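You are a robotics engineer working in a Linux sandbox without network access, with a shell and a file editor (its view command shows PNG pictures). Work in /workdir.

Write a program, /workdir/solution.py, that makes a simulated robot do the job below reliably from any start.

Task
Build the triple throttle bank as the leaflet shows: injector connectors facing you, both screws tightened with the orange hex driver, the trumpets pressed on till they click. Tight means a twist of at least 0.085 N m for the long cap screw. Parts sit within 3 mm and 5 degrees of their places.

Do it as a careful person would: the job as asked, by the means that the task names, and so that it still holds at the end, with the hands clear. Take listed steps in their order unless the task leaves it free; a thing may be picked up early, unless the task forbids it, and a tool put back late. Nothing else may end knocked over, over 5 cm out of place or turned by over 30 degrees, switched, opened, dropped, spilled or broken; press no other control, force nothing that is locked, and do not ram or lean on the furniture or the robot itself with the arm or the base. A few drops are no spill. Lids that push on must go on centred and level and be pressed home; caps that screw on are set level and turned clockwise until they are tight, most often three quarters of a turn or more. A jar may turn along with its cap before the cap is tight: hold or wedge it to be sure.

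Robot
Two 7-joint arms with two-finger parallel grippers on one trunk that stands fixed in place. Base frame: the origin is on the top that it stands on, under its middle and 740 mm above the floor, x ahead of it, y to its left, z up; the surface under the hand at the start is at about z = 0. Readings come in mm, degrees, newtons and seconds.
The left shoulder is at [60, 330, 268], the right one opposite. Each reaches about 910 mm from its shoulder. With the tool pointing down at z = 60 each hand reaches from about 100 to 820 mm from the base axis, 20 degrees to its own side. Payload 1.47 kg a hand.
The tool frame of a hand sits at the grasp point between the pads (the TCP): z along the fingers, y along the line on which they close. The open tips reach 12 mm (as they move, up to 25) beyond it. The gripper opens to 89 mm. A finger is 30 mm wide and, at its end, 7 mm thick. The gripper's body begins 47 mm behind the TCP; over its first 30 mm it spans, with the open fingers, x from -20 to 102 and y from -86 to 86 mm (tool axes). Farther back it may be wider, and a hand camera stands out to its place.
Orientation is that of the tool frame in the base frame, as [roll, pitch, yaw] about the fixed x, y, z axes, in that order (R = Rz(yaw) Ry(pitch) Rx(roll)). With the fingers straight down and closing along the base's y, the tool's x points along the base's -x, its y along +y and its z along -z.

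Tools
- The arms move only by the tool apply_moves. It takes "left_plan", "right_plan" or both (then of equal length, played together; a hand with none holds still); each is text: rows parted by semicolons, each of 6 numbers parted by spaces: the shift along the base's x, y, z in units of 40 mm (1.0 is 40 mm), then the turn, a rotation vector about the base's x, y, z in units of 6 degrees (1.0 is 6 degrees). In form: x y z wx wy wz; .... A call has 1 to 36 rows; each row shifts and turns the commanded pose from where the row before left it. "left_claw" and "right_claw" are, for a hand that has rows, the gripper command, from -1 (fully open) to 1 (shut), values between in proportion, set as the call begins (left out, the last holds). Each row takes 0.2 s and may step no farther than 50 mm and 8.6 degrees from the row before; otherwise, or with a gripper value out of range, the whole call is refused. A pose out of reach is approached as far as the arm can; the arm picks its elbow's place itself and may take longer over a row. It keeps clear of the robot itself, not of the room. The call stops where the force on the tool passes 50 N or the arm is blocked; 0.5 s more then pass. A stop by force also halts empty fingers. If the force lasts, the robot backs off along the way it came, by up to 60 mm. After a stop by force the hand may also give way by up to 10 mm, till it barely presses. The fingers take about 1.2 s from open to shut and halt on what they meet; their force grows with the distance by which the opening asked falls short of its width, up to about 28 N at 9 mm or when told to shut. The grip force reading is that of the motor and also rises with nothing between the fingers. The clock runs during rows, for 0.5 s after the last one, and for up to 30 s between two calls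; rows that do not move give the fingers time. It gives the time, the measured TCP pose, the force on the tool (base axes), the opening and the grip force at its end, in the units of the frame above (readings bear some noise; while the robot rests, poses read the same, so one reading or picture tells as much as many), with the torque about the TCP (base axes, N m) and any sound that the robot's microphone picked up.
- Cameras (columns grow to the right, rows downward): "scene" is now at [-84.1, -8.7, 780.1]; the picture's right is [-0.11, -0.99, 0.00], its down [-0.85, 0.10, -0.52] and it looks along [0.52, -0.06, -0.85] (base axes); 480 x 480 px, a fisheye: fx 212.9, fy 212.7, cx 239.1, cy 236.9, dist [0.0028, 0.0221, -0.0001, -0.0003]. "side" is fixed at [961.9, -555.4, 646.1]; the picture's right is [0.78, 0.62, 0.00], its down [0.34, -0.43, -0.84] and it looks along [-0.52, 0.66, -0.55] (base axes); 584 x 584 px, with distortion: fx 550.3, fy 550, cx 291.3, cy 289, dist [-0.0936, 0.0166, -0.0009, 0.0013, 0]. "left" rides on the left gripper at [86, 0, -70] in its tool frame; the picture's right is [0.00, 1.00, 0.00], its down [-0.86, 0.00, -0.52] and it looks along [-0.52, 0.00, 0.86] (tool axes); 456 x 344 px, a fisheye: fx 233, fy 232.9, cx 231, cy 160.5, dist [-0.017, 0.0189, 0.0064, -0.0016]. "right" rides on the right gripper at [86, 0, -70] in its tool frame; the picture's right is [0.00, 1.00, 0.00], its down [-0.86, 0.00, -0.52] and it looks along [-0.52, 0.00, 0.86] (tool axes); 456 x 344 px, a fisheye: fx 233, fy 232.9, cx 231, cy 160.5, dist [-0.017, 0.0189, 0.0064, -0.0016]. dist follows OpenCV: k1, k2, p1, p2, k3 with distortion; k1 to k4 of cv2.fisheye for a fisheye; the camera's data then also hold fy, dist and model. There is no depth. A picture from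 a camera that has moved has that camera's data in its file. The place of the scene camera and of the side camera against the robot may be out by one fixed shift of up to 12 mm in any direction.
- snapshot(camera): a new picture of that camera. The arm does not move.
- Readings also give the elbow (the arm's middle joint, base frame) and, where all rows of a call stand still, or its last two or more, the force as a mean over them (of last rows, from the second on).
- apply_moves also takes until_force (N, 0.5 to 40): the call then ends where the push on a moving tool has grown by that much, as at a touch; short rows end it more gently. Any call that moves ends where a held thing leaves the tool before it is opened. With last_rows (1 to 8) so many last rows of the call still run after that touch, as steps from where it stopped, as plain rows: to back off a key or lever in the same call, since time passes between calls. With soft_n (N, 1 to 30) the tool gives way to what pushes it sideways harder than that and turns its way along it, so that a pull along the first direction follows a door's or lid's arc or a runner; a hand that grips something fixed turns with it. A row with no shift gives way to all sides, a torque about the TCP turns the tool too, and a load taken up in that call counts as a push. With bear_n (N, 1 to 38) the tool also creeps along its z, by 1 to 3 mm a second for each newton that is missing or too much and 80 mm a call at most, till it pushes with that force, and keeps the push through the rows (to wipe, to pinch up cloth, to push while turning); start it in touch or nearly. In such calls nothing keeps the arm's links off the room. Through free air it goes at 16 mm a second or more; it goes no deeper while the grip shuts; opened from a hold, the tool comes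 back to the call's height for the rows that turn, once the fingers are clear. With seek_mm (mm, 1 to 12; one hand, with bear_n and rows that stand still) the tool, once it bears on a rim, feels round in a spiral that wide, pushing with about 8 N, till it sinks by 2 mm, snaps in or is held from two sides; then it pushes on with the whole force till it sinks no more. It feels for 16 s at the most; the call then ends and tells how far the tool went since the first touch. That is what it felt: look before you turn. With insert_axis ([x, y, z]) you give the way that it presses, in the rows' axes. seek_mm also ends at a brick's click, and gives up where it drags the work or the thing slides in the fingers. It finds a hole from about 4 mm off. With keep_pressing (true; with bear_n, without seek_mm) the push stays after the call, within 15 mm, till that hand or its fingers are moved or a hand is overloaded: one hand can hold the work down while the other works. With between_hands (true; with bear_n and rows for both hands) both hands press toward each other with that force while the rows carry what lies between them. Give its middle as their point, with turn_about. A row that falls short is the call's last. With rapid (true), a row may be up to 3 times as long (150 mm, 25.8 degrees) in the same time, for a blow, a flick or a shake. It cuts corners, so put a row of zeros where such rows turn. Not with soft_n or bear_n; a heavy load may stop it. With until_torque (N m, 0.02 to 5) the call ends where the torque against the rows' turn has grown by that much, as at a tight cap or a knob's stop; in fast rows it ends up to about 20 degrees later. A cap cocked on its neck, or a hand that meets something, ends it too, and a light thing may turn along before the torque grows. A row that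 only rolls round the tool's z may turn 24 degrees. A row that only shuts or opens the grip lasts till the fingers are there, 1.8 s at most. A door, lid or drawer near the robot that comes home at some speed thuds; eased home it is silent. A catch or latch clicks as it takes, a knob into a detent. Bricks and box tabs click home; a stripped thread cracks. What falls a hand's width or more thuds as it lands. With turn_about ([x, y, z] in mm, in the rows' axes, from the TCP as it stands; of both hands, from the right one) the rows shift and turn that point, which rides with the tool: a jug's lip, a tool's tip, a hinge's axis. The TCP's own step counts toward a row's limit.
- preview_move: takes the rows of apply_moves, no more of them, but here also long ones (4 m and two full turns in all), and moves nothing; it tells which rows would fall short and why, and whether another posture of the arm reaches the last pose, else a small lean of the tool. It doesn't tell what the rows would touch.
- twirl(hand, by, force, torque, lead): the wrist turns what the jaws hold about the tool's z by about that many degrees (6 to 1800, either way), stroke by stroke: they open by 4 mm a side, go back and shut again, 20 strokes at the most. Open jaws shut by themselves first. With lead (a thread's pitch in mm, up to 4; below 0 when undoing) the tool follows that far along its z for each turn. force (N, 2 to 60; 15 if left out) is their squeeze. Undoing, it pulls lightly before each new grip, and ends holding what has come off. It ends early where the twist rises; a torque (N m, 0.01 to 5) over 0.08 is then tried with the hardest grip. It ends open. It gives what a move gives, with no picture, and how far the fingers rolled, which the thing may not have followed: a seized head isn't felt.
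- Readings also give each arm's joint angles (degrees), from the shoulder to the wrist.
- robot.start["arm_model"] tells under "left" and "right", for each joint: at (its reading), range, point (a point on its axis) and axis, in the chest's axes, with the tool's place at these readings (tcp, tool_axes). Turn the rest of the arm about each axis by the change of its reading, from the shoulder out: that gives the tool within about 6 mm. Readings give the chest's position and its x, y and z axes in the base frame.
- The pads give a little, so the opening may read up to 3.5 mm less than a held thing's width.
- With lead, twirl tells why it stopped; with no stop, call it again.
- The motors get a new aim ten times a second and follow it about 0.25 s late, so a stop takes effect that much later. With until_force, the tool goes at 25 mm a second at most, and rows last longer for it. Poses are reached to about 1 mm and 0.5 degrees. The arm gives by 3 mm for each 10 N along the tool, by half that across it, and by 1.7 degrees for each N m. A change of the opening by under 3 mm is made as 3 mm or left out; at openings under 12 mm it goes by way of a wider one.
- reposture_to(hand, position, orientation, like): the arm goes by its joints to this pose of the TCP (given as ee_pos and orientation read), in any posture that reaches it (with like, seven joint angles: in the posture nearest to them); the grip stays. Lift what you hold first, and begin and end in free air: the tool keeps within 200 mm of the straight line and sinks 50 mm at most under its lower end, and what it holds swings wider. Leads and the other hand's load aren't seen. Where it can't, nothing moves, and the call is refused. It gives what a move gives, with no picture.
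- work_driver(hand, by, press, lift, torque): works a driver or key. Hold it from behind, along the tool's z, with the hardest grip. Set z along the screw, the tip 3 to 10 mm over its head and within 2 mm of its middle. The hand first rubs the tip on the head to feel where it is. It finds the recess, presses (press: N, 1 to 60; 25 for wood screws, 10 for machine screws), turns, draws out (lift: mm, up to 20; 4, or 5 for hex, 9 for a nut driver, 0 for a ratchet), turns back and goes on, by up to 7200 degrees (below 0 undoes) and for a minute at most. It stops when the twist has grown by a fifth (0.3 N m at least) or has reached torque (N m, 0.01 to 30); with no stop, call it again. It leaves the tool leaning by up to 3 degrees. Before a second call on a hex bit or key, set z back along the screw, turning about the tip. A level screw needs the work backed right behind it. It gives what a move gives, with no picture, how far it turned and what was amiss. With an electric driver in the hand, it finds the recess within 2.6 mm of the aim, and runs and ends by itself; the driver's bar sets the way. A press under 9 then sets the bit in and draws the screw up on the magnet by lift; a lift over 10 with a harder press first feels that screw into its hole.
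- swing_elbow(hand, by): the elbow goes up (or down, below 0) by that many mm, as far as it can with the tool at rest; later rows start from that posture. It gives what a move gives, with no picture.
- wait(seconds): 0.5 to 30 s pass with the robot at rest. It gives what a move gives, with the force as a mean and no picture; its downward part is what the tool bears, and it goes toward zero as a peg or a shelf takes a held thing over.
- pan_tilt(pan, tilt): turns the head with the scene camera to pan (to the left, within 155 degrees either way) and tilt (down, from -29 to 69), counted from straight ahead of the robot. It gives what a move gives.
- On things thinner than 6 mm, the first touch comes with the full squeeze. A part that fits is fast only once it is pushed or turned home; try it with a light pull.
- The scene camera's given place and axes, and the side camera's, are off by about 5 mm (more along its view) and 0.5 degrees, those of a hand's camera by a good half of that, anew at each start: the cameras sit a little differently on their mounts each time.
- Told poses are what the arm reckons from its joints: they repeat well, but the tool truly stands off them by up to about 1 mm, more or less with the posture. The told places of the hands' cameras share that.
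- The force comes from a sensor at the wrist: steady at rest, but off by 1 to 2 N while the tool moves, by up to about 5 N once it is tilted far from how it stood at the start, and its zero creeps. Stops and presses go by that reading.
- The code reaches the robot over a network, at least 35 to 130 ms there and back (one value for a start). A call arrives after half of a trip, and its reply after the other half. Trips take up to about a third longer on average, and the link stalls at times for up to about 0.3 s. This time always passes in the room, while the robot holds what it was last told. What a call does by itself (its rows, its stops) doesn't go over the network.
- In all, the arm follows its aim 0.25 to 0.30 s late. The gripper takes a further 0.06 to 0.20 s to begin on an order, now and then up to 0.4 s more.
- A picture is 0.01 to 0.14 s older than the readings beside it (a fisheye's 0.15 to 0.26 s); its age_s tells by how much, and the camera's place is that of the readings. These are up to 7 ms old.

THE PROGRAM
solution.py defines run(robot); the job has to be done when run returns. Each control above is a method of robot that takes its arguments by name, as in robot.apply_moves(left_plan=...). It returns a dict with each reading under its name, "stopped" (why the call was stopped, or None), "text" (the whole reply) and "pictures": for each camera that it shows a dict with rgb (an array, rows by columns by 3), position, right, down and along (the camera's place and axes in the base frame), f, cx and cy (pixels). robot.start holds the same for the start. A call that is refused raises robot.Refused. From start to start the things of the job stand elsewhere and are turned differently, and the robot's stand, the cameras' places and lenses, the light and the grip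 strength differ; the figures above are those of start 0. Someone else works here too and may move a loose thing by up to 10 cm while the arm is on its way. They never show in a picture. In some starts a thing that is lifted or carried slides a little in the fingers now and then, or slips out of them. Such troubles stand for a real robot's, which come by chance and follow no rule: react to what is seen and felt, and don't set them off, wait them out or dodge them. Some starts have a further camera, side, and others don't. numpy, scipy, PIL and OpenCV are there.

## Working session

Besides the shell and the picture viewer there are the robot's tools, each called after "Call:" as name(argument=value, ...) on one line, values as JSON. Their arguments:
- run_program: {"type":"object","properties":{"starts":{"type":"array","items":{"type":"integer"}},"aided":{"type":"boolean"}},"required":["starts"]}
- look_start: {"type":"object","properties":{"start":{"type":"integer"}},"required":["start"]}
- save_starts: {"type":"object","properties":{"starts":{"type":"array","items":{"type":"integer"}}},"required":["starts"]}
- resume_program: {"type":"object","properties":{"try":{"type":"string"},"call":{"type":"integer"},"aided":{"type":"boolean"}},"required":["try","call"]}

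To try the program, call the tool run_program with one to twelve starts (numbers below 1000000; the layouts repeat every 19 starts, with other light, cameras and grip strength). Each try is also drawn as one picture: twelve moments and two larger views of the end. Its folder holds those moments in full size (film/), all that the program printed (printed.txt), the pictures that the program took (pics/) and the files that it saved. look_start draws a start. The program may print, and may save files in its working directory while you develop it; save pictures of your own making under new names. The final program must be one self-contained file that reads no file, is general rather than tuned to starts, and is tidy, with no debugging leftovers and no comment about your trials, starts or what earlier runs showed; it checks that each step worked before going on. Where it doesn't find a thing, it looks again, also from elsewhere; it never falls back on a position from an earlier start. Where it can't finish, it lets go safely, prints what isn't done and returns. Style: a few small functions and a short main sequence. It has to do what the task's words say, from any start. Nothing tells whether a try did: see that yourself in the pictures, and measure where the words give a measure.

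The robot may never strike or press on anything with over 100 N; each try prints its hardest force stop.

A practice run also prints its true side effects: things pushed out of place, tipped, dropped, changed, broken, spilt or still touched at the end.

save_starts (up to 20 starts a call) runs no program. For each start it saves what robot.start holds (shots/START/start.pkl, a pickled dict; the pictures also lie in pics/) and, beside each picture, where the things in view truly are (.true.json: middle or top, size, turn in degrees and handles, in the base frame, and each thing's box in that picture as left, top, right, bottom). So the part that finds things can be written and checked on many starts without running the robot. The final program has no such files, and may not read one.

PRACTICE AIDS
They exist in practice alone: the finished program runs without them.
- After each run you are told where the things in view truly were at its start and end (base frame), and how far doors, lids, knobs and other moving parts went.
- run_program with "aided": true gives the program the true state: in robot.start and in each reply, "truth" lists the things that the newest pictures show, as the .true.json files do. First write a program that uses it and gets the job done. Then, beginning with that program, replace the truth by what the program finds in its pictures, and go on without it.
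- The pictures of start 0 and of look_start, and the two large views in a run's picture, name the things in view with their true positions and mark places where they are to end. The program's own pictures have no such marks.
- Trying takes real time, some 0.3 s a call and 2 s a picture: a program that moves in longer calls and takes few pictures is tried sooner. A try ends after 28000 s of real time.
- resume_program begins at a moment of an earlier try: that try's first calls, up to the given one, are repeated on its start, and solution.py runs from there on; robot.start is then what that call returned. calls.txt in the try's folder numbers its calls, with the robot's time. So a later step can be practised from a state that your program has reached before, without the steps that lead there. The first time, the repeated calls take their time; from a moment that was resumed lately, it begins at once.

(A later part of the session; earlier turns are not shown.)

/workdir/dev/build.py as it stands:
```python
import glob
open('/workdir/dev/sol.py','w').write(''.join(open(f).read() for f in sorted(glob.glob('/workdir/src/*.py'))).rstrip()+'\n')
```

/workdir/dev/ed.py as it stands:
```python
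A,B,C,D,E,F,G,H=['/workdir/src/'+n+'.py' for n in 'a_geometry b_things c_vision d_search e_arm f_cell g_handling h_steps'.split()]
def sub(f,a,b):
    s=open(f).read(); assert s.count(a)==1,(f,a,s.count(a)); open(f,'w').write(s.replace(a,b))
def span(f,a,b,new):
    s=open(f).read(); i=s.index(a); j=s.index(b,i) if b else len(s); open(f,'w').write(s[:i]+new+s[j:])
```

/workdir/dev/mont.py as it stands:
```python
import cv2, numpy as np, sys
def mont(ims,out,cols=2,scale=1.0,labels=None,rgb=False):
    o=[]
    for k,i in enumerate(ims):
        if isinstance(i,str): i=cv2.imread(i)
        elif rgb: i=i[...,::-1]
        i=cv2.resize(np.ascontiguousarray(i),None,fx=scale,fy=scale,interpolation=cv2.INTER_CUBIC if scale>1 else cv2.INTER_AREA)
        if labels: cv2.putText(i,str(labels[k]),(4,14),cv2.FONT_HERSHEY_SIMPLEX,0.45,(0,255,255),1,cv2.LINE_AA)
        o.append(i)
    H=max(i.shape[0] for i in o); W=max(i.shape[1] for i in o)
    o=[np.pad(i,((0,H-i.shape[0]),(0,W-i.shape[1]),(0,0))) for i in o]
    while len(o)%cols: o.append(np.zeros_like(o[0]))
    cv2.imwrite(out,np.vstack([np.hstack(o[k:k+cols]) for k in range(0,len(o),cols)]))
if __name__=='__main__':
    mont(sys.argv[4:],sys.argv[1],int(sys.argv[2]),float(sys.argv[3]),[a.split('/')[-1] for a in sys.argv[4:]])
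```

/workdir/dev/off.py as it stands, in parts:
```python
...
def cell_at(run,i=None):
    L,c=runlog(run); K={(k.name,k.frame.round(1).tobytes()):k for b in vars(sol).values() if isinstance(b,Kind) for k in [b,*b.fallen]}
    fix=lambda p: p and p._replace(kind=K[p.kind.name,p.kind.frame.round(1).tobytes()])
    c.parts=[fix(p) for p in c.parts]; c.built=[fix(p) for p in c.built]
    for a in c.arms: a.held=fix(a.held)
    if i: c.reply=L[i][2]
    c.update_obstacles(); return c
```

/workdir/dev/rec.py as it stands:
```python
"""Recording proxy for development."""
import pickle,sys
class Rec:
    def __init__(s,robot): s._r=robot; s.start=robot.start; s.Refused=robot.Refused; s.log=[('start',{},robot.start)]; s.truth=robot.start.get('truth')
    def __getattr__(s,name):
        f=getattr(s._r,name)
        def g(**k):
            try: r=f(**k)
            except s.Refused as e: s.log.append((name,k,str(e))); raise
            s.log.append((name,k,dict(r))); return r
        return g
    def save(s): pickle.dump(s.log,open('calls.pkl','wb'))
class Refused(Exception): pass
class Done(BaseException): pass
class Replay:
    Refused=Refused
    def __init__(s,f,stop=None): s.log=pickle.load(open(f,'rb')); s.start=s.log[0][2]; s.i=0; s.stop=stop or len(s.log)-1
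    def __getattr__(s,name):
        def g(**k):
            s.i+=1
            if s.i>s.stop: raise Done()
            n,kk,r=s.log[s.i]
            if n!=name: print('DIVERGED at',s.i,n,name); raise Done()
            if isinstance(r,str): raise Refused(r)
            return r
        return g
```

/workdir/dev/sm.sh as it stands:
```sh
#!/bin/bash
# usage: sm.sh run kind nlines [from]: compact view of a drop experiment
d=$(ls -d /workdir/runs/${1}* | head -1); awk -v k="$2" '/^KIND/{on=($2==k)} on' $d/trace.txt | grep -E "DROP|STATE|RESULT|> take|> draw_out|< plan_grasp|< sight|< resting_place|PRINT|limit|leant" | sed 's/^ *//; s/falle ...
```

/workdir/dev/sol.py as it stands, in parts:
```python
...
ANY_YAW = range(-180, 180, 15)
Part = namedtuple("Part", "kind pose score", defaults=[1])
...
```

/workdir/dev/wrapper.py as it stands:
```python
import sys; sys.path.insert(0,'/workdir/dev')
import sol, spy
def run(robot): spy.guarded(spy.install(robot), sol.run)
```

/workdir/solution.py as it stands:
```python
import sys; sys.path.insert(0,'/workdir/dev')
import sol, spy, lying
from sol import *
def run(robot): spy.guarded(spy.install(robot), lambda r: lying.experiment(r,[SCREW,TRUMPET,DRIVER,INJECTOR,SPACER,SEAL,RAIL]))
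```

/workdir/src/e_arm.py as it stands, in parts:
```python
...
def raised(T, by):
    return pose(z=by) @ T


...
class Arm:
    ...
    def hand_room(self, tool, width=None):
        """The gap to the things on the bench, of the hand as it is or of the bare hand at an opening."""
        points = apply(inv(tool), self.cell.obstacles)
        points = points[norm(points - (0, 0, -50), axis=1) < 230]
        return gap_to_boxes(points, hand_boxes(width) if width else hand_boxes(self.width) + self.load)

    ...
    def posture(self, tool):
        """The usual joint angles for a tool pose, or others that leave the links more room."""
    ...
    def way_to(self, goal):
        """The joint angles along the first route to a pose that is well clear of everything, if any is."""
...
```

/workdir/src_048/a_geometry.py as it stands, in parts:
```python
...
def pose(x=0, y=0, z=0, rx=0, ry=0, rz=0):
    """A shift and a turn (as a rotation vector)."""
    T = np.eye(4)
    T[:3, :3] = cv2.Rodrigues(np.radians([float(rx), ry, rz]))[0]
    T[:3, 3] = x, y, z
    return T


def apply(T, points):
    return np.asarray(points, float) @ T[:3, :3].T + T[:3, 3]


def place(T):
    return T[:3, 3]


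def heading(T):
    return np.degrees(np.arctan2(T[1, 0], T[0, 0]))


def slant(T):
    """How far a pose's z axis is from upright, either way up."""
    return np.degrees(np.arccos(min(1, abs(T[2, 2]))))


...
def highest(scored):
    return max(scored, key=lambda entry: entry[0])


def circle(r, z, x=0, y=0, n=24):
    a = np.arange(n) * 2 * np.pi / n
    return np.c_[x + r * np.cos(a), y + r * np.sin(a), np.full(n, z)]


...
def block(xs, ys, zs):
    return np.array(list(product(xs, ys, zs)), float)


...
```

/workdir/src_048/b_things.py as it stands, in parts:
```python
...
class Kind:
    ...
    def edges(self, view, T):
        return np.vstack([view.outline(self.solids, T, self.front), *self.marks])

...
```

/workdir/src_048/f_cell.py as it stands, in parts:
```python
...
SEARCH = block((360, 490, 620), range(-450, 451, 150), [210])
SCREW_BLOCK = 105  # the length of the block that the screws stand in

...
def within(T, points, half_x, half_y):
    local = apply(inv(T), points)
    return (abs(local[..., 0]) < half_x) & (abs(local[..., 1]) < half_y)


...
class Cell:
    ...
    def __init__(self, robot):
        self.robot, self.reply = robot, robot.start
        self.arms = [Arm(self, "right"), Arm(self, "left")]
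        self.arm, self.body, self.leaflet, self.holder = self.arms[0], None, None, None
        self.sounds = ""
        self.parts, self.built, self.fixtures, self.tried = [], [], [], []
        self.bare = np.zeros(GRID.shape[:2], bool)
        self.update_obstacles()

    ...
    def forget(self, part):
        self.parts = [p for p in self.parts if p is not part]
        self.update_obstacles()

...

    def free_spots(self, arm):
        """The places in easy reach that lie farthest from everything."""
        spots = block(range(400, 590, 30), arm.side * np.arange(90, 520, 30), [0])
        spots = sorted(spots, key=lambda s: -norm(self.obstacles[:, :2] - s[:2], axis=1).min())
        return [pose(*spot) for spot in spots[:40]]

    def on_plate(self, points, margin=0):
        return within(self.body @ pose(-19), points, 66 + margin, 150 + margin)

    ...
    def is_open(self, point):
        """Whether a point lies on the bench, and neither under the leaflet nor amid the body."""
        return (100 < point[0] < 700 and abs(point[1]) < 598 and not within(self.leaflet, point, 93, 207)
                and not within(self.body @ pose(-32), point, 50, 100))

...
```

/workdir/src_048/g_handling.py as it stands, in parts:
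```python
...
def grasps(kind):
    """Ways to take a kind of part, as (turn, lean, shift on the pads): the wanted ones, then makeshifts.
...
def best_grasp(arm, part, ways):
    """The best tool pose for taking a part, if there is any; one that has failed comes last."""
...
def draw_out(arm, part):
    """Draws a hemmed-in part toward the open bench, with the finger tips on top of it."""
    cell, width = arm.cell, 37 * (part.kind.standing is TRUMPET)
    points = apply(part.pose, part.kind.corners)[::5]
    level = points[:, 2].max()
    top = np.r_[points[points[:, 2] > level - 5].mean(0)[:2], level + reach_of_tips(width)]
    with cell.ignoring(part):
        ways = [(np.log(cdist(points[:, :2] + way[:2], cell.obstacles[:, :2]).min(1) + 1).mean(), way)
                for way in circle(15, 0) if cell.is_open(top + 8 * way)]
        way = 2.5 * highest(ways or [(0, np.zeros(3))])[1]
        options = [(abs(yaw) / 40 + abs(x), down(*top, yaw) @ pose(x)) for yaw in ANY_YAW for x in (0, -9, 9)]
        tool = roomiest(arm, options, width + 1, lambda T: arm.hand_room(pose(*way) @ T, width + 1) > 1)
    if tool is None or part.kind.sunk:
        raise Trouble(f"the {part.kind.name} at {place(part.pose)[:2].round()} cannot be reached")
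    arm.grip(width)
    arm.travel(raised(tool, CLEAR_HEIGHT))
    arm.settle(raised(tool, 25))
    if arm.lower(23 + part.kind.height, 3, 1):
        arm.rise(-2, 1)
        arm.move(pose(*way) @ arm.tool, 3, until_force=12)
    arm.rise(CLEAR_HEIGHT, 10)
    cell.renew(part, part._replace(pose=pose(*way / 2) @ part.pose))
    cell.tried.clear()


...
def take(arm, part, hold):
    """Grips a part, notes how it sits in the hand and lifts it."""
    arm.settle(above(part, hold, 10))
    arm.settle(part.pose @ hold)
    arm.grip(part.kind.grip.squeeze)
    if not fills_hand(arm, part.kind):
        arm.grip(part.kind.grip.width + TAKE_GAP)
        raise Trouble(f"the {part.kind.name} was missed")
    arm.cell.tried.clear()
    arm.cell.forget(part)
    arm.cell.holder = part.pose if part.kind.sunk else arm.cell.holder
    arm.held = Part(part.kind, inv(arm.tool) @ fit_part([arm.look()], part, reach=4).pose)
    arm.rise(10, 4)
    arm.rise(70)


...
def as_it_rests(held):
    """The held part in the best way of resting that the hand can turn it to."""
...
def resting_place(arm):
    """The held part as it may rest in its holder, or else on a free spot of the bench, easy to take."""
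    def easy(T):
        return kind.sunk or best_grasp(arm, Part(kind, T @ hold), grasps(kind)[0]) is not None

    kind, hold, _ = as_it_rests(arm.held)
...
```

```bash
cd /workdir/dev; python3 - <<'EOF'
from ed import *
sub(G,'''                for way in circle(15, 0) if cell.is_open(top + 8 * way)]
        way = 2.5 * highest(ways or [(0, np.zeros(3))])[1]
''','''                for way in circle(15, 0) if cell.is_open(top + 8 * way) and way @ cell.drawn > -1]
        way = cell.drawn = 2.5 * highest(ways or [(0, np.zeros(3))])[1]
''')
sub(G,'''    """Draws a hemmed-in part toward the open bench, with the finger tips on top of it."""''','''    """Draws a hemmed-in part toward the open bench, with the finger tips on top of it, and never back."""''')
sub(G,'''    arm.cell.tried.clear()
    arm.cell.forget(part)
    arm.cell.holder''','''    arm.cell.tried, arm.cell.drawn = [], np.zeros(3)
    arm.cell.forget(part)
    arm.cell.holder''')
sub(F,'''        self.sounds = ""
''','''        self.sounds, self.drawn = "", np.zeros(3)
''')
sub(G,'''        return kind.sunk or best_grasp(arm, Part(kind, T @ hold), grasps(kind)[0]) is not None
''','''        return kind.sunk or (all(map(arm.cell.is_open, apply(T @ hold @ pose(), kind.corners[::9]) + (25, 0, 0)))
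                             and best_grasp(arm, Part(kind, T @ hold), grasps(kind)[0]) is not None
                             and arm.way_to(raised(T, 80)) is not None)
''')
EOF
python3 build.py; cat > t35.py <<'EOF'
from off import *
import time, collections
for run in ('047_start4','047_start13','048_start6'):
    c=cell_at(run); 
    a=next((a for a in c.arms if a.held),None)
    if a is None: print(run,'none held'); continue
    kind,hold,_=as_it_rests(a.held); t=time.time()
    print(run,a.name,kind.name,slant(hold),slant(a.held.pose))
    spots=block(range(340,641,30),a.side*np.arange(30,550,30),[0]); spots=sorted(spots,key=lambda s:-norm(c.obstacles[:,:2]-s[:2],axis=1).min())
    ok=[(r,s,T) for r,s in enumerate(spots) for yaw in ANY_YAW if a.hand_room(T:=pose(*s,rz=yaw)@inv(hold))>1]
    print(run,len(spots),len(ok),time.time()-t)
    good=[(r,s,T) for r,s,T in ok if all(a.posture(raised(T,z)) is not None for z in (0,80))]
    print(len(good),[(r,*s[:2].astype(int).tolist(),round(heading(T))) for r,s,T in good][:14])
    good=[(r,s,T) for r,s,T in good if best_grasp(a,Part(kind,T@hold),grasps(kind)[0]) is not None]
    print(len(good),[(r,*s[:2].astype(int).tolist(),round(heading(T))) for r,s,T in good][:24])
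EOF
python3 t35.py; ./sm.sh 048_start6 rail 60
```

```text
047_start4 left rail 38.10422304241136 37.89681918600135
047_start4 198 496 5.939348936080933
169 [(0, 640, 90, 15), (0, 640, 90, 30), (0, 640, 90, 45), (0, 640, 90, 60), (0, 640, 90, -135), (0, 640, 90, -120), (0, 640, 90, -105), (0, 640, 90, -90), (0, 640, 90, -75), (0, 640, 90, -60), (1, 640, 120, 15), (1, 640, 120, 30), (1, 640, 120, 45), (1, 640, 120, 60)]
168 [(0, 640, 90, 15), (0, 640, 90, 30), (0, 640, 90, 45), (0, 640, 90, 60), (0, 640, 90, -135), (0, 640, 90, -120), (0, 640, 90, -105), (0, 640, 90, -90), (0, 640, 90, -75), (0, 640, 90, -60), (1, 640, 120, 15), (1, 640, 120, 30), (1, 640, 120, 45), (1, 640, 120, 60), (1, 640, 120, -135), (1, 640, 120, -120), (1, 640, 120, -105), (1, 640, 120, -60), (2, 640, 60, 15), (2, 640, 60, 30), (2, 640, 60, 45), (2, 640, 60, 60), (2, 640, 60, -120), (2, 640, 60, -105)]
047_start13 right rail 38.287491999794305 37.72673236427462
047_start13 198 524 6.644704818725586
69 [(0, 640, -90, 59), (0, 640, -90, 74), (0, 640, -90, -76), (0, 640, -90, -61), (0, 640, -90, -46), (0, 640, -90, -31), (1, 640, -120, 59), (1, 640, -120, 74), (1, 640, -120, -76), (1, 640, -120, -61), (1, 640, -120, -46), (2, 640, -60, 59), (2, 640, -60, 74), (2, 640, -60, -76)]
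69 [(0, 640, -90, 59), (0, 640, -90, 74), (0, 640, -90, -76), (0, 640, -90, -61), (0, 640, -90, -46), (0, 640, -90, -31), (1, 640, -120, 59), (1, 640, -120, 74), (1, 640, -120, -76), (1, 640, -120, -61), (1, 640, -120, -46), (2, 640, -60, 59), (2, 640, -60, 74), (2, 640, -60, -76), (2, 640, -60, -61), (2, 640, -60, -46), (2, 640, -60, -31), (3, 640, -30, 59), (3, 640, -30, 74), (3, 640, -30, -61), (3, 640, -30, -46), (3, 640, -30, -31), (3, 640, -30, -16), (4, 640, -150, 59)]
048_start6 right rail 38.04037525259401 38.07541187870973
048_start6 198 238 6.6328558921813965
32 [(0, 640, -210, 58), (0, 640, -210, 73), (0, 640, -210, -92), (0, 640, -210, -77), (0, 640, -210, -62), (1, 640, -120, 58), (1, 640, -120, 73), (1, 640, -120, -47), (1, 640, -120, -17), (2, 640, -180, 58), (2, 640, -180, 73), (2, 640, -180, -77), (2, 640, -180, -62), (2, 640, -180, -47)]
32 [(0, 640, -210, 58), (0, 640, -210, 73), (0, 640, -210, -92), (0, 640, -210, -77), (0, 640, -210, -62), (1, 640, -120, 58), (1, 640, -120, 73), (1, 640, -120, -47), (1, 640, -120, -17), (2, 640, -180, 58), (2, 640, -180, 73), (2, 640, -180, -77), (2, 640, -180, -62), (2, 640, -180, -47), (2, 640, -180, -32), (3, 640, -150, 58), (3, 640, -150, -62), (3, 640, -150, -47), (4, 640, -240, -92), (4, 640, -240, -77), (4, 640, -240, -32), (6, 640, -90, 88), (6, 640, -90, -62), (6, 640, -90, -32)]
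< sight rail[586 -132 -0 h-4] s0.56|pg ([-0 -0 42 h90] True)|take r rail[587 -132 0 h-4]
DROP rail |STATE [([516, -256, 30], 85)]
< sight f.rail[541 -247 5 h133 t5] s0.54|pg ([-0 2 48 h0 t5] False)|take r f.rail[541 -248 4 h133 t5]|rest f.rail[580 -180 -0 h-45] s1.00
< sight f.rail[577 -179 -3 h-49 t2] s0.41|pg ([3 1 52 h-2 t38] False)|take r f.rail[581 -177 1 h-48]
PRINT Trouble: there is no room to set the rail down.
PRINT Trouble: there is no room to set the rail down.
PRINT Trouble: there is no room to set the rail down.
RESULT rail False
PRINT Trouble: there is no room to set the rail down.
PRINT Trouble: there is no room to set the rail down.
PRINT Trouble: there is no room to set the rail down.
PRINT Trouble: there is no room to set the rail down.
```

```bash
cd /workdir/dev; python3 - <<'EOF'
from ed import *
span(F,'    def free_spots(','    def on_plate(','''    def free_spots(self, arm):
        """The places in easy reach that lie farthest from everything and from the bench's edges."""
        spots = block(range(400, 650, 30), arm.side * np.arange(60, 520, 30), [0])
        gaps = np.min([cdist(spots[:, :2], self.obstacles[:, :2]).min(1), *(BENCH - abs(spots[:, :2])).T], 0)
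        return [pose(*spot) for spot in spots[np.argsort(-gaps)[:50]]]

''')
sub(F,'''        return (100 < point[0] < 700 and abs(point[1]) < 598 and not within(self.leaflet, point, 93, 207)
''','''        return (100 < point[0] and (abs(point[:2]) < BENCH).all() and not within(self.leaflet, point, 93, 207)
''')
sub(F,'''SCREW_BLOCK = 105''','''BENCH = np.array([700, 598])  # how far ahead and aside things can lie
SCREW_BLOCK = 105''')
sub(G,'''        return kind.sunk or (all(map(arm.cell.is_open, apply(T @ hold @ pose(), kind.corners[::9]) + (25, 0, 0)))
''','''        return kind.sunk or ((abs(apply(T @ hold, kind.corners)[:, :2]) < BENCH).all()
''')
EOF
python3 build.py; cat > t36.py <<'EOF'
from off import *
import time, collections
for run in ('047_start4','047_start13','048_start6'):
    c=cell_at(run); c.drawn=np.zeros(3)
    a=next((a for a in c.arms if a.held),None); t=time.time()
    try: p=resting_place(a); print(run,place(p.pose).round(),round(heading(p.pose)),time.time()-t)
    except Trouble as e: print(run,e,time.time()-t)
EOF
python3 t36.py
```

```text
047_start4 [610.  90.   0.] -150 3.641171455383301
047_start13 [ 640. -240.    0.] 150 9.982521057128906
048_start6 [640. -90.   0.] 150 5.426115274429321
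```

```bash
cd /workdir/dev; (time python3 dry.py 0 > /tmp/dry0.txt) 2>&1 & (time python3 dry.py 30 > /tmp/dry30.txt) 2>&1; wait; cut -c1-200 /tmp/dry0.txt /tmp/dry30.txt
```

```text
real	3m7.770s
user	3m6.981s
sys	0m0.291s

real	3m10.553s
user	3m8.791s
sys	0m0.228s
0 ok {'link': (2, 'injector[ 306 -249]h-159l0'), 'j6': (28, 'spacer[ 385 -102]h-155l0')} takes 15
1 ok {'link': (11, 'seal[ 559 -392]h107l0'), 'j6': (27, 'rail[400 450]h-0l0')} takes 18
2 ok {'link': (4, 'injector[ 305 -461]h-179l0'), 'j6': (28, 'trumpet[390 268]h-12l0')} takes 17
3 ok {'link': (10, 'trumpet[315 335]h168l0'), 'j6': (23, 'seal[ 345 -168]h-174l0')} takes 15
4 ok {'link': (15, 'seal[ 575 -480]h-88l0'), 'j6': (28, 'trumpet[372 252]h171l0')} takes 15
5 ok {'link': (6, 'injector[ 287 -397]h-163l10'), 'j6': (16, 'trumpet[289 310]h144l10')} takes 17
6 ok {'link': (2, 'injector[ 231 -387]h-63l20'), 'j6': (22, 'seal[ 334 -172]h39l0')} takes 17
7 ok {'link': (4, 'rail[ 580 -450]h-0l0'), 'j6': (24, 'trumpet[267 416]h133l20')} takes 19
8 ok {'link': (14, 'trumpet[273 294]h-77l10'), 'j6': (22, 'seal[ 332 -153]h-75l0')} takes 17
9 ok {'link': (6, 'trumpet[311 331]h110l0'), 'j6': (28, 'seal[ 460 -194]h21l0')} takes 15
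10 ok {'link': (6, 'injector[ 306 -310]h-150l0'), 'j6': (28, 'seal[ 400 -510]h-0l0')} takes 17
11 ok {'link': (17, '<lambda>'), 'j6': (25, 'spacer[ 368 -242]h-6l0')} takes 18
12 ok {'link': (15, 'injector[ 335 -385]h-89l0'), 'j6': (27, 'spacer[ 406 -450]h-68l0')} takes 16
13 ok {'link': (4, 'injector[ 317 -310]h-43l0'), 'j6': (26, 'spacer[ 404 -297]h-84l0')} takes 18
14 ok {'link': (5, 'injector[ 255 -165]h38l0'), 'j6': (16, 'trumpet[277 415]h176l10')} takes 16
15 ok {'link': (18, 'trumpet[504 444]h80l0'), 'j6': (22, 'seal[ 341 -192]h-116l0')} takes 16
16 ok {'link': (6, 'trumpet[281 393]h21l10'), 'j6': (28, 'spacer[ 451 -329]h30l0')} takes 18
17 ok {'link': (9, 'seal[ 233 -431]h38l20'), 'j6': (26, 'spacer[326 -87]h-87l0')} takes 17
18 ok {'link': (10, 'fit_trumpet'), 'j6': (27, 'trumpet[266 402]h108l20')} takes 18
0 ok {'link': (10, 'injector[ 294 -254]h31l0'), 'j6': (28, 'spacer[ 391 -108]h24l0')} takes 15
1 ok {'link': (-1, 'injector[ 226 -358]h67l20'), 'j6': (28, 'seal[ 466 -219]h-136l0')} takes 18
2 ok {'link': (5, 'injector[ 313 -433]h-113l0'), 'j6': (28, 'seal[ 466 -219]h49l0')} takes 16
3 ok {'link': (4, 'trumpet[308 341]h59l0'), 'j6': (22, 'seal[ 337 -192]h-116l0')} takes 15
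4 ok {'link': (7, 'seal[ 593 -499]h46l0'), 'j6': (28, 'trumpet[399 242]h72l0')} takes 15
5 ok {'link': (11, 'injector[ 274 -424]h155l15'), 'j6': (23, 'seal[ 371 -207]h112l0')} takes 16
6 ok {'link': (6, 'spacer[ 643 -540]h-61l15'), 'j6': (22, 'seal[ 311 -198]h165l0')} takes 17
7 ok {'link': (7, 'rail[ 550 -480]h0l0'), 'j6': (25, 'spacer[ 295 -103]h-81l0')} takes 19
8 ok {'link': (3, 'trumpet[273 297]h-3l10'), 'j6': (22, 'seal[ 330 -168]h-162l0')} takes 17
9 ok {'link': (6, 'trumpet[311 334]h135l0'), 'j6': (27, 'seal[ 443 -201]h65l0')} takes 15
10 ok {'link': (11, 'injector[ 257 -163]h37l20'), 'j6': (28, 'trumpet[390 228]h35l0')} takes 17
11 ok {'link': (11, 'spacer[ 261 -406]h130l10'), 'j6': (25, 'spacer[ 366 -255]h-156l0')} takes 18
12 ok {'link': (9, 'spacer[ 264 -284]h-106l10'), 'j6': (26, 'spacer[ 391 -468]h-7l0')} takes 16
13 ok {'link': (4, 'seal[ 591 -504]h-11l15'), 'j6': (24, 'seal[ 551 -554]h40l15')} takes 20
14 ok {'link': (20, 'trumpet[263 424]h-117l20'), 'j6': (15, 'trumpet[263 424]h-117l20')} takes 16
15 ok {'link': (13, 'spacer[ 237 -331]h59l20'), 'j6': (22, 'seal[ 354 -201]h-131l0')} takes 16
16 ok {'link': (1, 'injector[ 222 -306]h-13l20'), 'j6': (28, 'spacer[ 452 -313]h139l0')} takes 18
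17 ok {'link': (16, 'fit_seal'), 'j6': (25, 'spacer[ 296 -106]h152l0')} takes 17
18 ok {'link': (11, 'trumpet[240 415]h-70l20'), 'j6': (28, 'seal[ 473 -341]h74l0')} takes 17
```

```bash
cd /workdir; cp dev/wrapper.py solution.py
```

```text
(no output)
```

Call:
run_program(starts=[27,28,29,30,31,32], aided=true)

```text
start 27: the program ran to its end; ended at 1651 s after 1036 calls; force stops 0; side effects: none; picture: runs/049_start27/film.png
truly, at the start (base frame, mm): seat seal middle [600.0, -117.0, 6.0], turned -31.0 degrees; rail injector middle [468.0, -214.0, 34.0], turned -9.0 degrees; seat seal middle [332.0, -153.0, 6.0], turned 15.0 degrees; rail injector middle [524.0, -292.0, 34.0], turned 92.0 degrees; seat seal middle [538.0, -72.0, 6.0], turned -99.0 degrees; rail injector middle [601.0, -179.0, 34.0], turned -108.0 degrees; rail spacer middle [587.0, -322.0, 15.0], turned 154.0 degrees; rail spacer middle [511.0, -185.0, 15.0], turned 2.0 degrees; fuel rail middle [532.0, 108.0, 16.0], turned 81.0 degrees; long cap screw middle [490.0, 303.0, 30.0], turned 90.0 degrees; long cap screw middle [490.0, 347.0, 30.0], turned 90.0 degrees; intake trumpet middle [566.0, 286.0, 23.0], turned -76.0 degrees; intake trumpet middle [273.0, 294.0, 23.0], turned 13.0 degrees; intake trumpet middle [432.0, 419.0, 23.0], turned 160.0 degrees; triple bank leaflet middle [180.0, 32.0, 133.0], turned 90.0 degrees; large hex driver middle [570.0, 425.0, 80.0], turned 90.0 degrees
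truly, at the end (base frame, mm): seat seal middle [450.0, -5.0, 51.0], turned -16.0 degrees; rail injector middle [457.0, 75.0, 69.0], turned 91.0 degrees; seat seal middle [450.0, 74.0, 51.0], turned 31.0 degrees; rail injector middle [457.0, 155.0, 69.0], turned 90.0 degrees; seat seal middle [450.0, 155.0, 51.0], turned -115.0 degrees; rail injector middle [457.0, -5.0, 69.0], turned 91.0 degrees; rail spacer middle [475.0, 35.0, 75.0], turned 153.0 degrees; rail spacer middle [475.0, 115.0, 75.0], turned -13.0 degrees; fuel rail middle [463.0, 87.0, 106.0], turned 90.0 degrees; long cap screw middle [475.0, 35.0, 76.0], turned 69.0 degrees; long cap screw middle [475.0, 115.0, 76.0], turned 70.0 degrees; intake trumpet middle [400.0, -5.0, 98.0], turned -76.0 degrees; intake trumpet middle [400.0, 155.0, 98.0], turned -3.0 degrees; intake trumpet middle [400.0, 75.0, 98.0], turned 145.0 degrees; large hex driver middle [568.0, 425.0, 80.0], turned 90.0 degrees
Trouble: the seal has shifted in the fingers.
Trouble: the seal is not in its place.
Trouble: the screw has slid askew in the fingers.

start 28: the program ran to its end; ended at 1551 s after 912 calls; force stops 0; side effects: none; picture: runs/049_start28/film.png
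truly, at the start (base frame, mm): seat seal middle [460.0, -194.0, 6.0], turned 111.0 degrees; rail injector middle [322.0, -237.0, 34.0], turned -50.0 degrees; seat seal middle [508.0, -331.0, 6.0], turned -29.0 degrees; rail injector middle [544.0, -273.0, 34.0], turned 84.0 degrees; seat seal middle [513.0, -160.0, 6.0], turned -80.0 degrees; rail injector middle [626.0, -271.0, 34.0], turned -139.0 degrees; rail spacer middle [509.0, -204.0, 15.0], turned 58.0 degrees; rail spacer middle [598.0, -404.0, 15.0], turned -120.0 degrees; fuel rail middle [545.0, 32.0, 16.0], turned -109.0 degrees; long cap screw middle [490.0, 203.0, 30.0], turned 90.0 degrees; long cap screw middle [490.0, 247.0, 30.0], turned 90.0 degrees; intake trumpet middle [404.0, 218.0, 23.0], turned -141.0 degrees; intake trumpet middle [311.0, 331.0, 23.0], turned -160.0 degrees; intake trumpet middle [569.0, 213.0, 23.0], turned -38.0 degrees; triple bank leaflet middle [180.0, -61.0, 133.0], turned 90.0 degrees; large hex driver middle [570.0, 325.0, 80.0], turned 90.0 degrees
truly, at the end (base frame, mm): seat seal middle [450.0, -25.0, 51.0], turned 21.0 degrees; rail injector middle [457.0, 55.0, 69.0], turned 89.0 degrees; seat seal middle [450.0, -105.0, 51.0], turned -45.0 degrees; rail injector middle [457.0, -105.0, 69.0], turned 89.0 degrees; seat seal middle [450.0, 55.0, 51.0], turned -59.0 degrees; rail injector middle [457.0, -25.0, 69.0], turned 90.0 degrees; rail spacer middle [475.0, -65.0, 75.0], turned 43.0 degrees; rail spacer middle [475.0, 15.0, 75.0], turned -120.0 degrees; fuel rail middle [462.0, -13.0, 106.0], turned 90.0 degrees; long cap screw middle [475.0, 15.0, 76.0], turned 86.0 degrees; long cap screw middle [475.0, -65.0, 76.0], turned 70.0 degrees; intake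 trumpet middle [400.0, -25.0, 98.0], turned -126.0 degrees; intake trumpet middle [400.0, 55.0, 98.0], turned -161.0 degrees; intake trumpet middle [400.0, -105.0, 98.0], turned -23.0 degrees; large hex driver middle [569.0, 326.0, 80.0], turned 87.0 degrees
Trouble: the driver has slid askew in the fingers.

start 29: the program ran to its end; ended at 396 s after 233 calls; force stops 0; side effects: none; picture: runs/049_start29/film.png
truly, at the start (base frame, mm): seat seal middle [541.0, -240.0, 6.0], turned -88.0 degrees; rail injector middle [249.0, -178.0, 34.0], turned 154.0 degrees; seat seal middle [193.0, -354.0, 6.0], turned 89.0 degrees; rail injector middle [498.0, -17.0, 34.0], turned -68.0 degrees; seat seal middle [568.0, -290.0, 6.0], turned -114.0 degrees; rail injector middle [300.0, -314.0, 34.0], turned -60.0 degrees; rail spacer middle [573.0, -333.0, 15.0], turned 56.0 degrees; rail spacer middle [500.0, -461.0, 15.0], turned -169.0 degrees; fuel rail middle [604.0, -3.0, 16.0], turned 88.0 degrees; long cap screw middle [490.0, 203.0, 30.0], turned 90.0 degrees; long cap screw middle [490.0, 247.0, 30.0], turned 90.0 degrees; intake trumpet middle [598.0, 170.0, 23.0], turned 25.0 degrees; intake trumpet middle [412.0, 244.0, 23.0], turned 167.0 degrees; intake trumpet middle [362.0, 462.0, 23.0], turned -47.0 degrees; triple bank leaflet middle [232.0, 81.0, 133.0], turned 91.0 degrees; large hex driver middle [570.0, 325.0, 80.0], turned 90.0 degrees
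truly, at the end (base frame, mm): seat seal middle [450.0, -25.0, 52.0], turned -73.0 degrees; rail injector middle [249.0, -178.0, 34.0], turned 154.0 degrees; seat seal middle [193.0, -354.0, 6.0], turned 89.0 degrees; rail injector middle [498.0, -17.0, 34.0], turned -68.0 degrees; seat seal middle [450.0, -105.0, 51.0], turned -52.0 degrees; rail injector middle [300.0, -314.0, 34.0], turned -60.0 degrees; rail spacer middle [573.0, -333.0, 15.0], turned 56.0 degrees; rail spacer middle [500.0, -461.0, 15.0], turned -169.0 degrees; fuel rail middle [604.0, -3.0, 16.0], turned 88.0 degrees; long cap screw middle [490.0, 203.0, 30.0], turned 90.0 degrees; long cap screw middle [490.0, 247.0, 30.0], turned 90.0 degrees; intake trumpet middle [598.0, 170.0, 23.0], turned 25.0 degrees; intake trumpet middle [412.0, 244.0, 23.0], turned 167.0 degrees; intake trumpet middle [362.0, 462.0, 23.0], turned -47.0 degrees; large hex driver middle [570.0, 325.0, 80.0], turned 90.0 degrees
Trouble: the right hand met something.
Trouble: the right hand met something.
Trouble: the right hand met something.
Trouble: the seal at [ 194. -353.] cannot be reached.
Trouble: the seal at [ 194. -353.] cannot be reached.
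Trouble: the seal at [ 194. -353.] cannot be reached.
Trouble: the seal at [ 194. -353.] cannot be reached.
Trouble: the seal at [ 194. -353.] cannot be reached.
Trouble: the seal at [ 194. -353.] cannot be reached.
Trouble: the seal at [ 194. -353.] cannot be reached.
Not done: the seals, making room round the rail, the injectors, the spacers, the rail, putting the screws in, tightening the screws, putting the driver back, setting the connectors straight, the trumpets

start 30: the program ran to its end; ended at 1882 s after 1089 calls; force stops 0; side effects: none; picture: runs/049_start30/film.png
truly, at the start (base frame, mm): seat seal middle [543.0, -281.0, 6.0], turned 144.0 degrees; rail injector middle [457.0, -340.0, 34.0], turned -39.0 degrees; seat seal middle [581.0, -478.0, 6.0], turned 27.0 degrees; rail injector middle [475.0, -256.0, 34.0], turned -20.0 degrees; seat seal middle [437.0, -558.0, 6.0], turned 130.0 degrees; rail injector middle [614.0, -195.0, 34.0], turned 144.0 degrees; rail spacer middle [368.0, -242.0, 15.0], turned 84.0 degrees; rail spacer middle [238.0, -402.0, 15.0], turned -13.0 degrees; fuel rail middle [537.0, -88.0, 16.0], turned 85.0 degrees; long cap screw middle [490.0, 153.0, 30.0], turned 90.0 degrees; long cap screw middle [490.0, 197.0, 30.0], turned 90.0 degrees; intake trumpet middle [571.0, 103.0, 23.0], turned 135.0 degrees; intake trumpet middle [495.0, 309.0, 23.0], turned 28.0 degrees; intake trumpet middle [283.0, 325.0, 23.0], turned 103.0 degrees; triple bank leaflet middle [211.0, 10.0, 133.0], turned 104.0 degrees; large hex driver middle [570.0, 275.0, 80.0], turned 90.0 degrees
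truly, at the end (base frame, mm): seat seal middle [450.0, 5.0, 51.0], turned 139.0 degrees; rail injector middle [457.0, 5.0, 70.0], turned 91.0 degrees; seat seal middle [450.0, -155.0, 51.0], turned 45.0 degrees; rail injector middle [457.0, -75.0, 69.0], turned 90.0 degrees; seat seal middle [450.0, -75.0, 51.0], turned 177.0 degrees; rail injector middle [457.0, -155.0, 69.0], turned 91.0 degrees; rail spacer middle [475.0, -115.0, 75.0], turned -66.0 degrees; rail spacer middle [475.0, -35.0, 75.0], turned -33.0 degrees; fuel rail middle [462.0, -63.0, 106.0], turned 90.0 degrees; long cap screw middle [475.0, -115.0, 76.0], turned 71.0 degrees; long cap screw middle [475.0, -35.0, 76.0], turned 153.0 degrees; intake trumpet middle [400.0, -155.0, 98.0], turned 144.0 degrees; intake trumpet middle [400.0, -75.0, 98.0], turned 13.0 degrees; intake trumpet middle [400.0, 5.0, 98.0], turned 88.0 degrees; large hex driver middle [571.0, 276.0, 80.0], turned 89.0 degrees
Trouble: the seal has shifted in the fingers.
Trouble: the screw is not in its place.

start 31: the program ran to its end; ended at 1445 s after 823 calls; force stops 0; side effects: none; picture: runs/049_start31/film.png
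truly, at the start (base frame, mm): seat seal middle [523.0, -241.0, 6.0], turned -160.0 degrees; rail injector middle [527.0, -294.0, 34.0], turned -50.0 degrees; seat seal middle [625.0, -205.0, 6.0], turned 11.0 degrees; rail injector middle [452.0, -202.0, 34.0], turned 28.0 degrees; seat seal middle [606.0, -351.0, 6.0], turned -86.0 degrees; rail injector middle [336.0, -392.0, 34.0], turned 1.0 degrees; rail spacer middle [406.0, -450.0, 15.0], turned 22.0 degrees; rail spacer middle [238.0, -310.0, 15.0], turned -153.0 degrees; fuel rail middle [557.0, 13.0, 16.0], turned -115.0 degrees; long cap screw middle [490.0, 203.0, 30.0], turned 90.0 degrees; long cap screw middle [490.0, 247.0, 30.0], turned 90.0 degrees; intake trumpet middle [371.0, 221.0, 23.0], turned 153.0 degrees; intake trumpet middle [388.0, 371.0, 23.0], turned -129.0 degrees; intake trumpet middle [490.0, 462.0, 23.0], turned 140.0 degrees; triple bank leaflet middle [191.0, -27.0, 133.0], turned 94.0 degrees; large hex driver middle [570.0, 325.0, 80.0], turned 90.0 degrees
truly, at the end (base frame, mm): seat seal middle [450.0, 55.0, 51.0], turned -85.0 degrees; rail injector middle [457.0, -105.0, 69.0], turned 91.0 degrees; seat seal middle [450.0, -25.0, 52.0], turned 12.0 degrees; rail injector middle [457.0, -25.0, 70.0], turned 92.0 degrees; seat seal middle [450.0, -105.0, 51.0], turned -87.0 degrees; rail injector middle [457.0, 55.0, 69.0], turned 90.0 degrees; rail spacer middle [475.0, -65.0, 75.0], turned 22.0 degrees; rail spacer middle [475.0, 15.0, 75.0], turned -140.0 degrees; fuel rail middle [461.0, -13.0, 106.0], turned 90.0 degrees; long cap screw middle [475.0, 15.0, 76.0], turned 90.0 degrees; long cap screw middle [475.0, -65.0, 76.0], turned 74.0 degrees; intake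 trumpet middle [400.0, 55.0, 98.0], turned 168.0 degrees; intake trumpet middle [400.0, -25.0, 98.0], turned -128.0 degrees; intake trumpet middle [400.0, -105.0, 98.0], turned 125.0 degrees; large hex driver middle [570.0, 325.0, 80.0], turned 89.0 degrees

start 32: the program ran to its end; ended at 1759 s after 1146 calls; force stops 0; side effects: none; picture: runs/049_start32/film.png
truly, at the start (base frame, mm): seat seal middle [530.0, -576.0, 6.0], turned 18.0 degrees; rail injector middle [323.0, -315.0, 34.0], turned 47.0 degrees; seat seal middle [585.0, -475.0, 6.0], turned -69.0 degrees; rail injector middle [461.0, -440.0, 34.0], turned 32.0 degrees; seat seal middle [305.0, -433.0, 6.0], turned -150.0 degrees; rail injector middle [314.0, -570.0, 34.0], turned 94.0 degrees; rail spacer middle [404.0, -297.0, 15.0], turned 6.0 degrees; rail spacer middle [438.0, -355.0, 15.0], turned 10.0 degrees; fuel rail middle [558.0, -231.0, 16.0], turned 90.0 degrees; long cap screw middle [490.0, 103.0, 30.0], turned 90.0 degrees; long cap screw middle [490.0, 147.0, 30.0], turned 90.0 degrees; intake trumpet middle [531.0, -14.0, 23.0], turned -94.0 degrees; intake trumpet middle [281.0, 233.0, 23.0], turned 37.0 degrees; intake trumpet middle [395.0, 267.0, 23.0], turned 45.0 degrees; large hex driver middle [570.0, 225.0, 80.0], turned 90.0 degrees; triple bank leaflet middle [223.0, -48.0, 133.0], turned 77.0 degrees
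truly, at the end (base frame, mm): seat seal middle [450.0, -125.0, 51.0], turned 45.0 degrees; rail injector middle [457.0, -45.0, 69.0], turned 89.0 degrees; seat seal middle [450.0, -205.0, 51.0], turned -68.0 degrees; rail injector middle [457.0, -126.0, 69.0], turned 89.0 degrees; seat seal middle [450.0, -45.0, 51.0], turned -135.0 degrees; rail injector middle [457.0, -205.0, 69.0], turned 88.0 degrees; rail spacer middle [475.0, -85.0, 75.0], turned -84.0 degrees; rail spacer middle [475.0, -165.0, 75.0], turned 10.0 degrees; fuel rail middle [462.0, -113.0, 106.0], turned 90.0 degrees; long cap screw middle [475.0, -165.0, 76.0], turned 109.0 degrees; long cap screw middle [475.0, -85.0, 76.0], turned 78.0 degrees; intake trumpet middle [400.0, -205.0, 98.0], turned -124.0 degrees; intake trumpet middle [400.0, -45.0, 98.0], turned 37.0 degrees; intake trumpet middle [400.0, -125.0, 98.0], turned 45.0 degrees; large hex driver middle [568.0, 225.0, 80.0], turned 92.0 degrees
Trouble: the throttle body is not seen clearly.
Trouble: the rail slipped out of the fingers.
Trouble: the screw has slid askew in the fingers.
Trouble: the screw has slid askew in the fingers.
Trouble: the screw has slid askew in the fingers.
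Trouble: the driver has slid askew in the fingers.
Trouble: the left hand has no free way to [400. -44. 173.].
```

```bash
cd /workdir/dev; grep -n "PRINT" ../runs/049_start29/trace.txt | head -3; n=$(grep -n "PRINT" ../runs/049_start29/trace.txt | head -1 | cut -d: -f1); sed -n "$((n-28)),$((n+50))p" ../runs/049_start29/trace.txt | sed 's/^ *//' | cut -c1-260
```

```text
293:PRINT Trouble: the right hand met something.
329:PRINT Trouble: the right hand met something.
361:PRINT Trouble: the right hand met something.
#157 look
= fit_part () injector[246.9 -183.9 -0.0 h66.5] s1.00 -> injector[246.9 -183.9 -0.0 h66.9] s0.68
= fit_part () injector[306.7 -308.9 0.0 h-147.3] s1.00 -> injector[306.7 -309.0 0.0 h-147.7] s0.90
= fit_part () seal[193.8 -353.1 -0.0 h-0.0] s1.00 -> seal[193.8 -353.1 -0.0 h-0.0] s1.00
= fit_part () fallen seal[202.0 -354.3 -0.0 h-5.6] s1.00 -> fallen seal[202.0 -354.5 -0.0 h-8.2] s0.98
< sight seal[193.8 -353.1 -0.0 h-0.0] s0.74
> plan_grasp right seal[193.8 -353.1 -0.0 h-0.0] s0.74
< plan_grasp ([11.6 0.0 25.6 h-0.0 t30.0] False)
> close_in right seal[193.8 -353.1 -0.0 h-0.0] s0.74 [11.6 0.0 25.6 h-0.0 t30.0]
#158 209s apply r [230.6 -359.1 147.3 h-10.0 t24.0] F [-0.1 -0.1  0.1] w 33.5 {'right_claw': 0.2359550561797753} 
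#159 210s repos r [205.6 -352.4 107.0 h-0.0 t29.8] F [ 0.  -0.4  0.5] w 33.5  
#161 look TRUE seal [193.0, -354.0, 6.0] y89.0 t0
= fit_part () seal[193.8 -353.1 -0.0 h-0.0] s0.74 -> seal[194.0 -353.3 -0.0 h0.0] s1.00
#162 215s apply r [206.3 -353.9 45.1 h0.1 t30.0] F [-0.2 -0.3  0.2] w 33.5 {'until_force': 8} 
#163 216s apply r [205.3 -354.0 44.0 h0.1 t29.9] F [-0.3 -0.2  0.3] w 33.5 {'until_force': 8} 
#164 216s apply r [205.4 -354.0 44.0 h0.1 t29.9] F [-0.2 -0.2  0.3] w 33.5 {'until_force': 8} 
#165 217s apply r [206.1 -352.7 44.0 h0.1 t29.9] F [-0.3 -0.2  0.2] w 33.5 {'until_force': 8} 
#166 218s apply r [206.0 -352.7 44.0 h0.1 t29.9] F [-0.2 -0.2  0.2] w 33.5 {'until_force': 8} 
#168 look TRUE seal [193.0, -354.0, 6.0] y89.0 t0
= fit_part () seal[194.0 -353.3 -0.0 h0.0] s1.00 -> seal[193.5 -353.3 -0.0 h0.0] s1.00
< close_in seal[193.5 -353.3 -0.0 h0.0] s1.00
> take right seal[193.5 -353.3 -0.0 h0.0] s1.00 [11.6 0.0 25.6 h-0.0 t30.0]
#169 220s apply r [205.3 -354.2 43.9 h0.1 t29.9] F [-0.2 -0.2  0.1] w 33.5 {'until_force': 8} 
#170 221s apply r [203.8 -353.7 45.0 h0.1 t29.9] F [-0.1 -0.2 -0.1] w 33.5 {'until_force': 8} 
#171 222s apply r [205.0 -353.1 43.8 h0.1 t29.9] F [-0.1 -0.2  0. ] w 33.5 {'until_force': 8} 
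#172 224s apply r [205.2 -353.6 29.0 h0.1 t29.9] F [-0.2  0.   1.3] w 33.1 {'until_force': 8} {'stopped': "stopped in row 4 (right hand): the force on the tool changed by as much as was asked; the commanded pose now lies on the row's line, as far along as the 
! take the right hand met something
! fetch the right hand met something
PRINT Trouble: the right hand met something.
> recover 
#173 226s apply r [204.6 -353.6 89.0 h0.1 t29.8] F [-0.1 -0.2 -0.1] w 33.5  
> fetch  seal
> sight right seal[193.5 -353.3 -0.0 h0.0] s1.00 0
#174 227s repos r [231.9 -359.1 147.8 h-9.8 t23.9] F [-0.1 -0.2  0. ] w 33.5  
#176 look
= fit_part () injector[246.5 -182.2 0.0 h119.9] s1.00 -> injector[246.7 -183.0 0.0 h118.9] s0.75
= fit_part () injector[306.8 -309.0 0.0 h-147.1] s1.00 -> injector[306.8 -309.1 0.0 h-147.5] s0.87
= fit_part () seal[193.9 -353.1 -0.0 h-0.0] s1.00 -> seal[193.9 -353.1 -0.0 h-0.0] s1.00
= fit_part () fallen seal[202.1 -354.6 -0.0 h-10.4] s1.00 -> fallen seal[202.1 -354.6 -0.0 h-9.1] s1.00
< sight seal[193.9 -353.1 -0.0 h-0.0] s0.75
> plan_grasp right seal[193.9 -353.1 -0.0 h-0.0] s0.75
< plan_grasp ([10.1 -5.8 25.6 h-30.0 t30.0] False)
> close_in right seal[193.9 -353.1 -0.0 h-0.0] s0.75 [10.1 -5.8 25.6 h-30.0 t30.0]
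#177 238s apply r [231.7 -359.1 147.4 h-9.7 t24.1] F [-0.2 -0.2 -0.1] w 33.5 {'right_claw': 0.2359550561797753} 
#178 239s repos r [205.0 -358.2 107.3 h-30.2 t29.9] F [-0.3 -0.4  0.1] w 33.5  
#180 look TRUE seal [193.0, -354.0, 6.0] y89.0 t0
= fit_part () seal[193.9 -353.1 -0.0 h-0.0] s0.75 -> seal[193.9 -353.3 -0.0 h-0.0] s1.00
#181 244s apply r [202.6 -359.6 43.6 h-30.0 t29.9] F [-0.1 -0.4  0.2] w 33.5 {'until_force': 8} 
#182 244s apply r [203.7 -359.5 43.6 h-30.0 t29.9] F [-0.3 -0.4 -0.2] w 33.5 {'until_force': 8} 
#183 245s apply r [204.6 -359.3 44.6 h-30.0 t29.8] F [-0.2 -0.3 -0.1] w 33.5 {'until_force': 8} 
#184 246s apply r [204.4 -359.3 44.5 h-30.0 t29.9] F [-0.1 -0.3 -0.1] w 33.5 {'until_force': 8} 
#185 247s apply r [203.2 -359.3 43.5 h-30.0 t29.9] F [-0.2 -0.3 -0.1] w 33.5 {'until_force': 8} 
#187 look TRUE seal [193.0, -354.0, 6.0] y89.0 t0
= fit_part () seal[193.9 -353.3 -0.0 h-0.0] s1.00 -> seal[193.5 -352.9 -0.0 h-0.0] s1.00
< close_in seal[193.5 -352.9 -0.0 h-0.0] s1.00
> take right seal[193.5 -352.9 -0.0 h-0.0] s1.00 [10.1 -5.8 25.6 h-30.0 t30.0]
#188 249s apply r [204.2 -358.2 44.7 h-30.0 t29.8] F [-0.3 -0.2 -0.1] w 33.5 {'until_force': 8} 
#189 250s apply r [203.6 -359.4 44.5 h-30.0 t29.9] F [-0.2 -0.3 -0.2] w 33.5 {'until_force': 8} 
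#190 251s apply r [203.1 -358.4 43.4 h-30.0 t29.9] F [-0.3 -0.3 -0.1] w 33.5 {'until_force': 8} 
#191 252s apply r [203.6 -359.6 44.5 h-30.0 t29.8] F [-0.2 -0.4  0. ] w 33.5 {'until_force': 8} 
#192 253s apply r [203.5 -358.2 44.4 h-30.0 t29.9] F [-0.1 -0.4  0. ] w 33.5 {'until_force': 8} 
#193 254s apply r [203.5 -358.2 29.0 h-30.0 t29.9] F [-0.2  0.1  1.3] w 33.5 {'until_force': 8} {'stopped': "stopped in row 4 (right hand): the force on the tool changed by as much as was asked; the commanded pose now lies on the row's line, as far along as th
! take the right hand met something
! fetch the right hand met something
PRINT Trouble: the right hand met something.
> recover 
#194 257s apply r [203.5 -358.9 89.4 h-30.0 t29.8] F [-0.1 -0.4 -0.2] w 33.5  
> fetch  seal
> sight right seal[193.5 -352.9 -0.0 h-0.0] s1.00 0
#195 258s repos r [231.7 -358.9 147.9 h-9.8 t23.8] F [-0.4 -0.3 -0.3] w 33.5  
#197 look
= fit_part () injector[246.2 -181.6 0.0 h120.0] s1.00 -> injector[245.3 -180.5 0.0 h119.8] s0.69
= fit_part () injector[306.7 -309.0 0.0 h-147.1] s1.00 -> injector[306.7 -309.1 0.0 h-147.4] s0.90
= fit_part () seal[194.0 -353.3 -0.0 h0.0] s1.00 -> seal[194.0 -353.3 -0.0 h0.0] s1.00
= fit_part () fallen seal[201.9 -355.1 -0.0 h-17.9] s1.00 -> fallen seal[202.1 -354.9 -0.0 h-14.6] s0.96
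< sight seal[194.0 -353.3 -0.0 h0.0] s0.74
> plan_grasp right seal[194.0 -353.3 -0.0 h0.0] s0.74
< plan_grasp ([8.2 8.2 25.6 h45.0 t30.0] False)
> close_in right seal[194.0 -353.3 -0.0 h0.0] s0.74 [8.2 8.2 25.6 h45.0 t30.0]
```

```bash
cd /workdir/dev; for s in 27 28 30 31 32; do echo == $s; grep -nE "PRINT|leant|blocked|limit at|REFUSED" ../runs/049_start$s/trace.txt | sed 's/  */ /g' | cut -c1-220; done
```

```text
== 27
159: REFUSED apply_moves {'right_plan': '0.00000 0.00000 0.08333 0.00000 0.00000 0.00000;0.00000 0.00000 0.08333 0.00000 0.00000 0.00000;0.00000 0.00000 0.08333 0.00000 0.00000 0.00000'} the seal has shifted in the finge
162:PRINT Trouble: the seal has shifted in the fingers.
319:PRINT Trouble: the seal is not in its place.
1032:PRINT Trouble: the screw has slid askew in the fingers.
== 28
990:PRINT Trouble: the driver has slid askew in the fingers.
== 30
162: REFUSED apply_moves {'right_plan': '0.00000 0.00000 -0.03214 0.00000 0.00000 0.00000;0.00000 0.00000 -0.03214 0.00000 0.00000 0.00000;0.00000 0.00000 -0.03214 0.00000 0.00000 0.00000;0.00000 0.00000 -0.03214 0.00000
164:PRINT Trouble: the seal has shifted in the fingers.
963: REFUSED reposture_to {'hand': 'left', 'position': [482.244775155393, -114.90780242207788, 202.84987348956793], 'orientation': [179.89969313281964, -0.10011545892569865, 0.10723024326197121], 'like': [30.0, 30.898440
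970:PRINT Trouble: the screw is not in its place.
== 31
== 32
51:PRINT Trouble: the throttle body is not seen clearly.
505:PRINT Trouble: the rail slipped out of the fingers.
920:PRINT Trouble: the screw has slid askew in the fingers.
971:PRINT Trouble: the screw has slid askew in the fingers.
1022:PRINT Trouble: the screw has slid askew in the fingers.
1246:PRINT Trouble: the driver has slid askew in the fingers.
1659:PRINT Trouble: the left hand has no free way to [400. -44. 173.].
```

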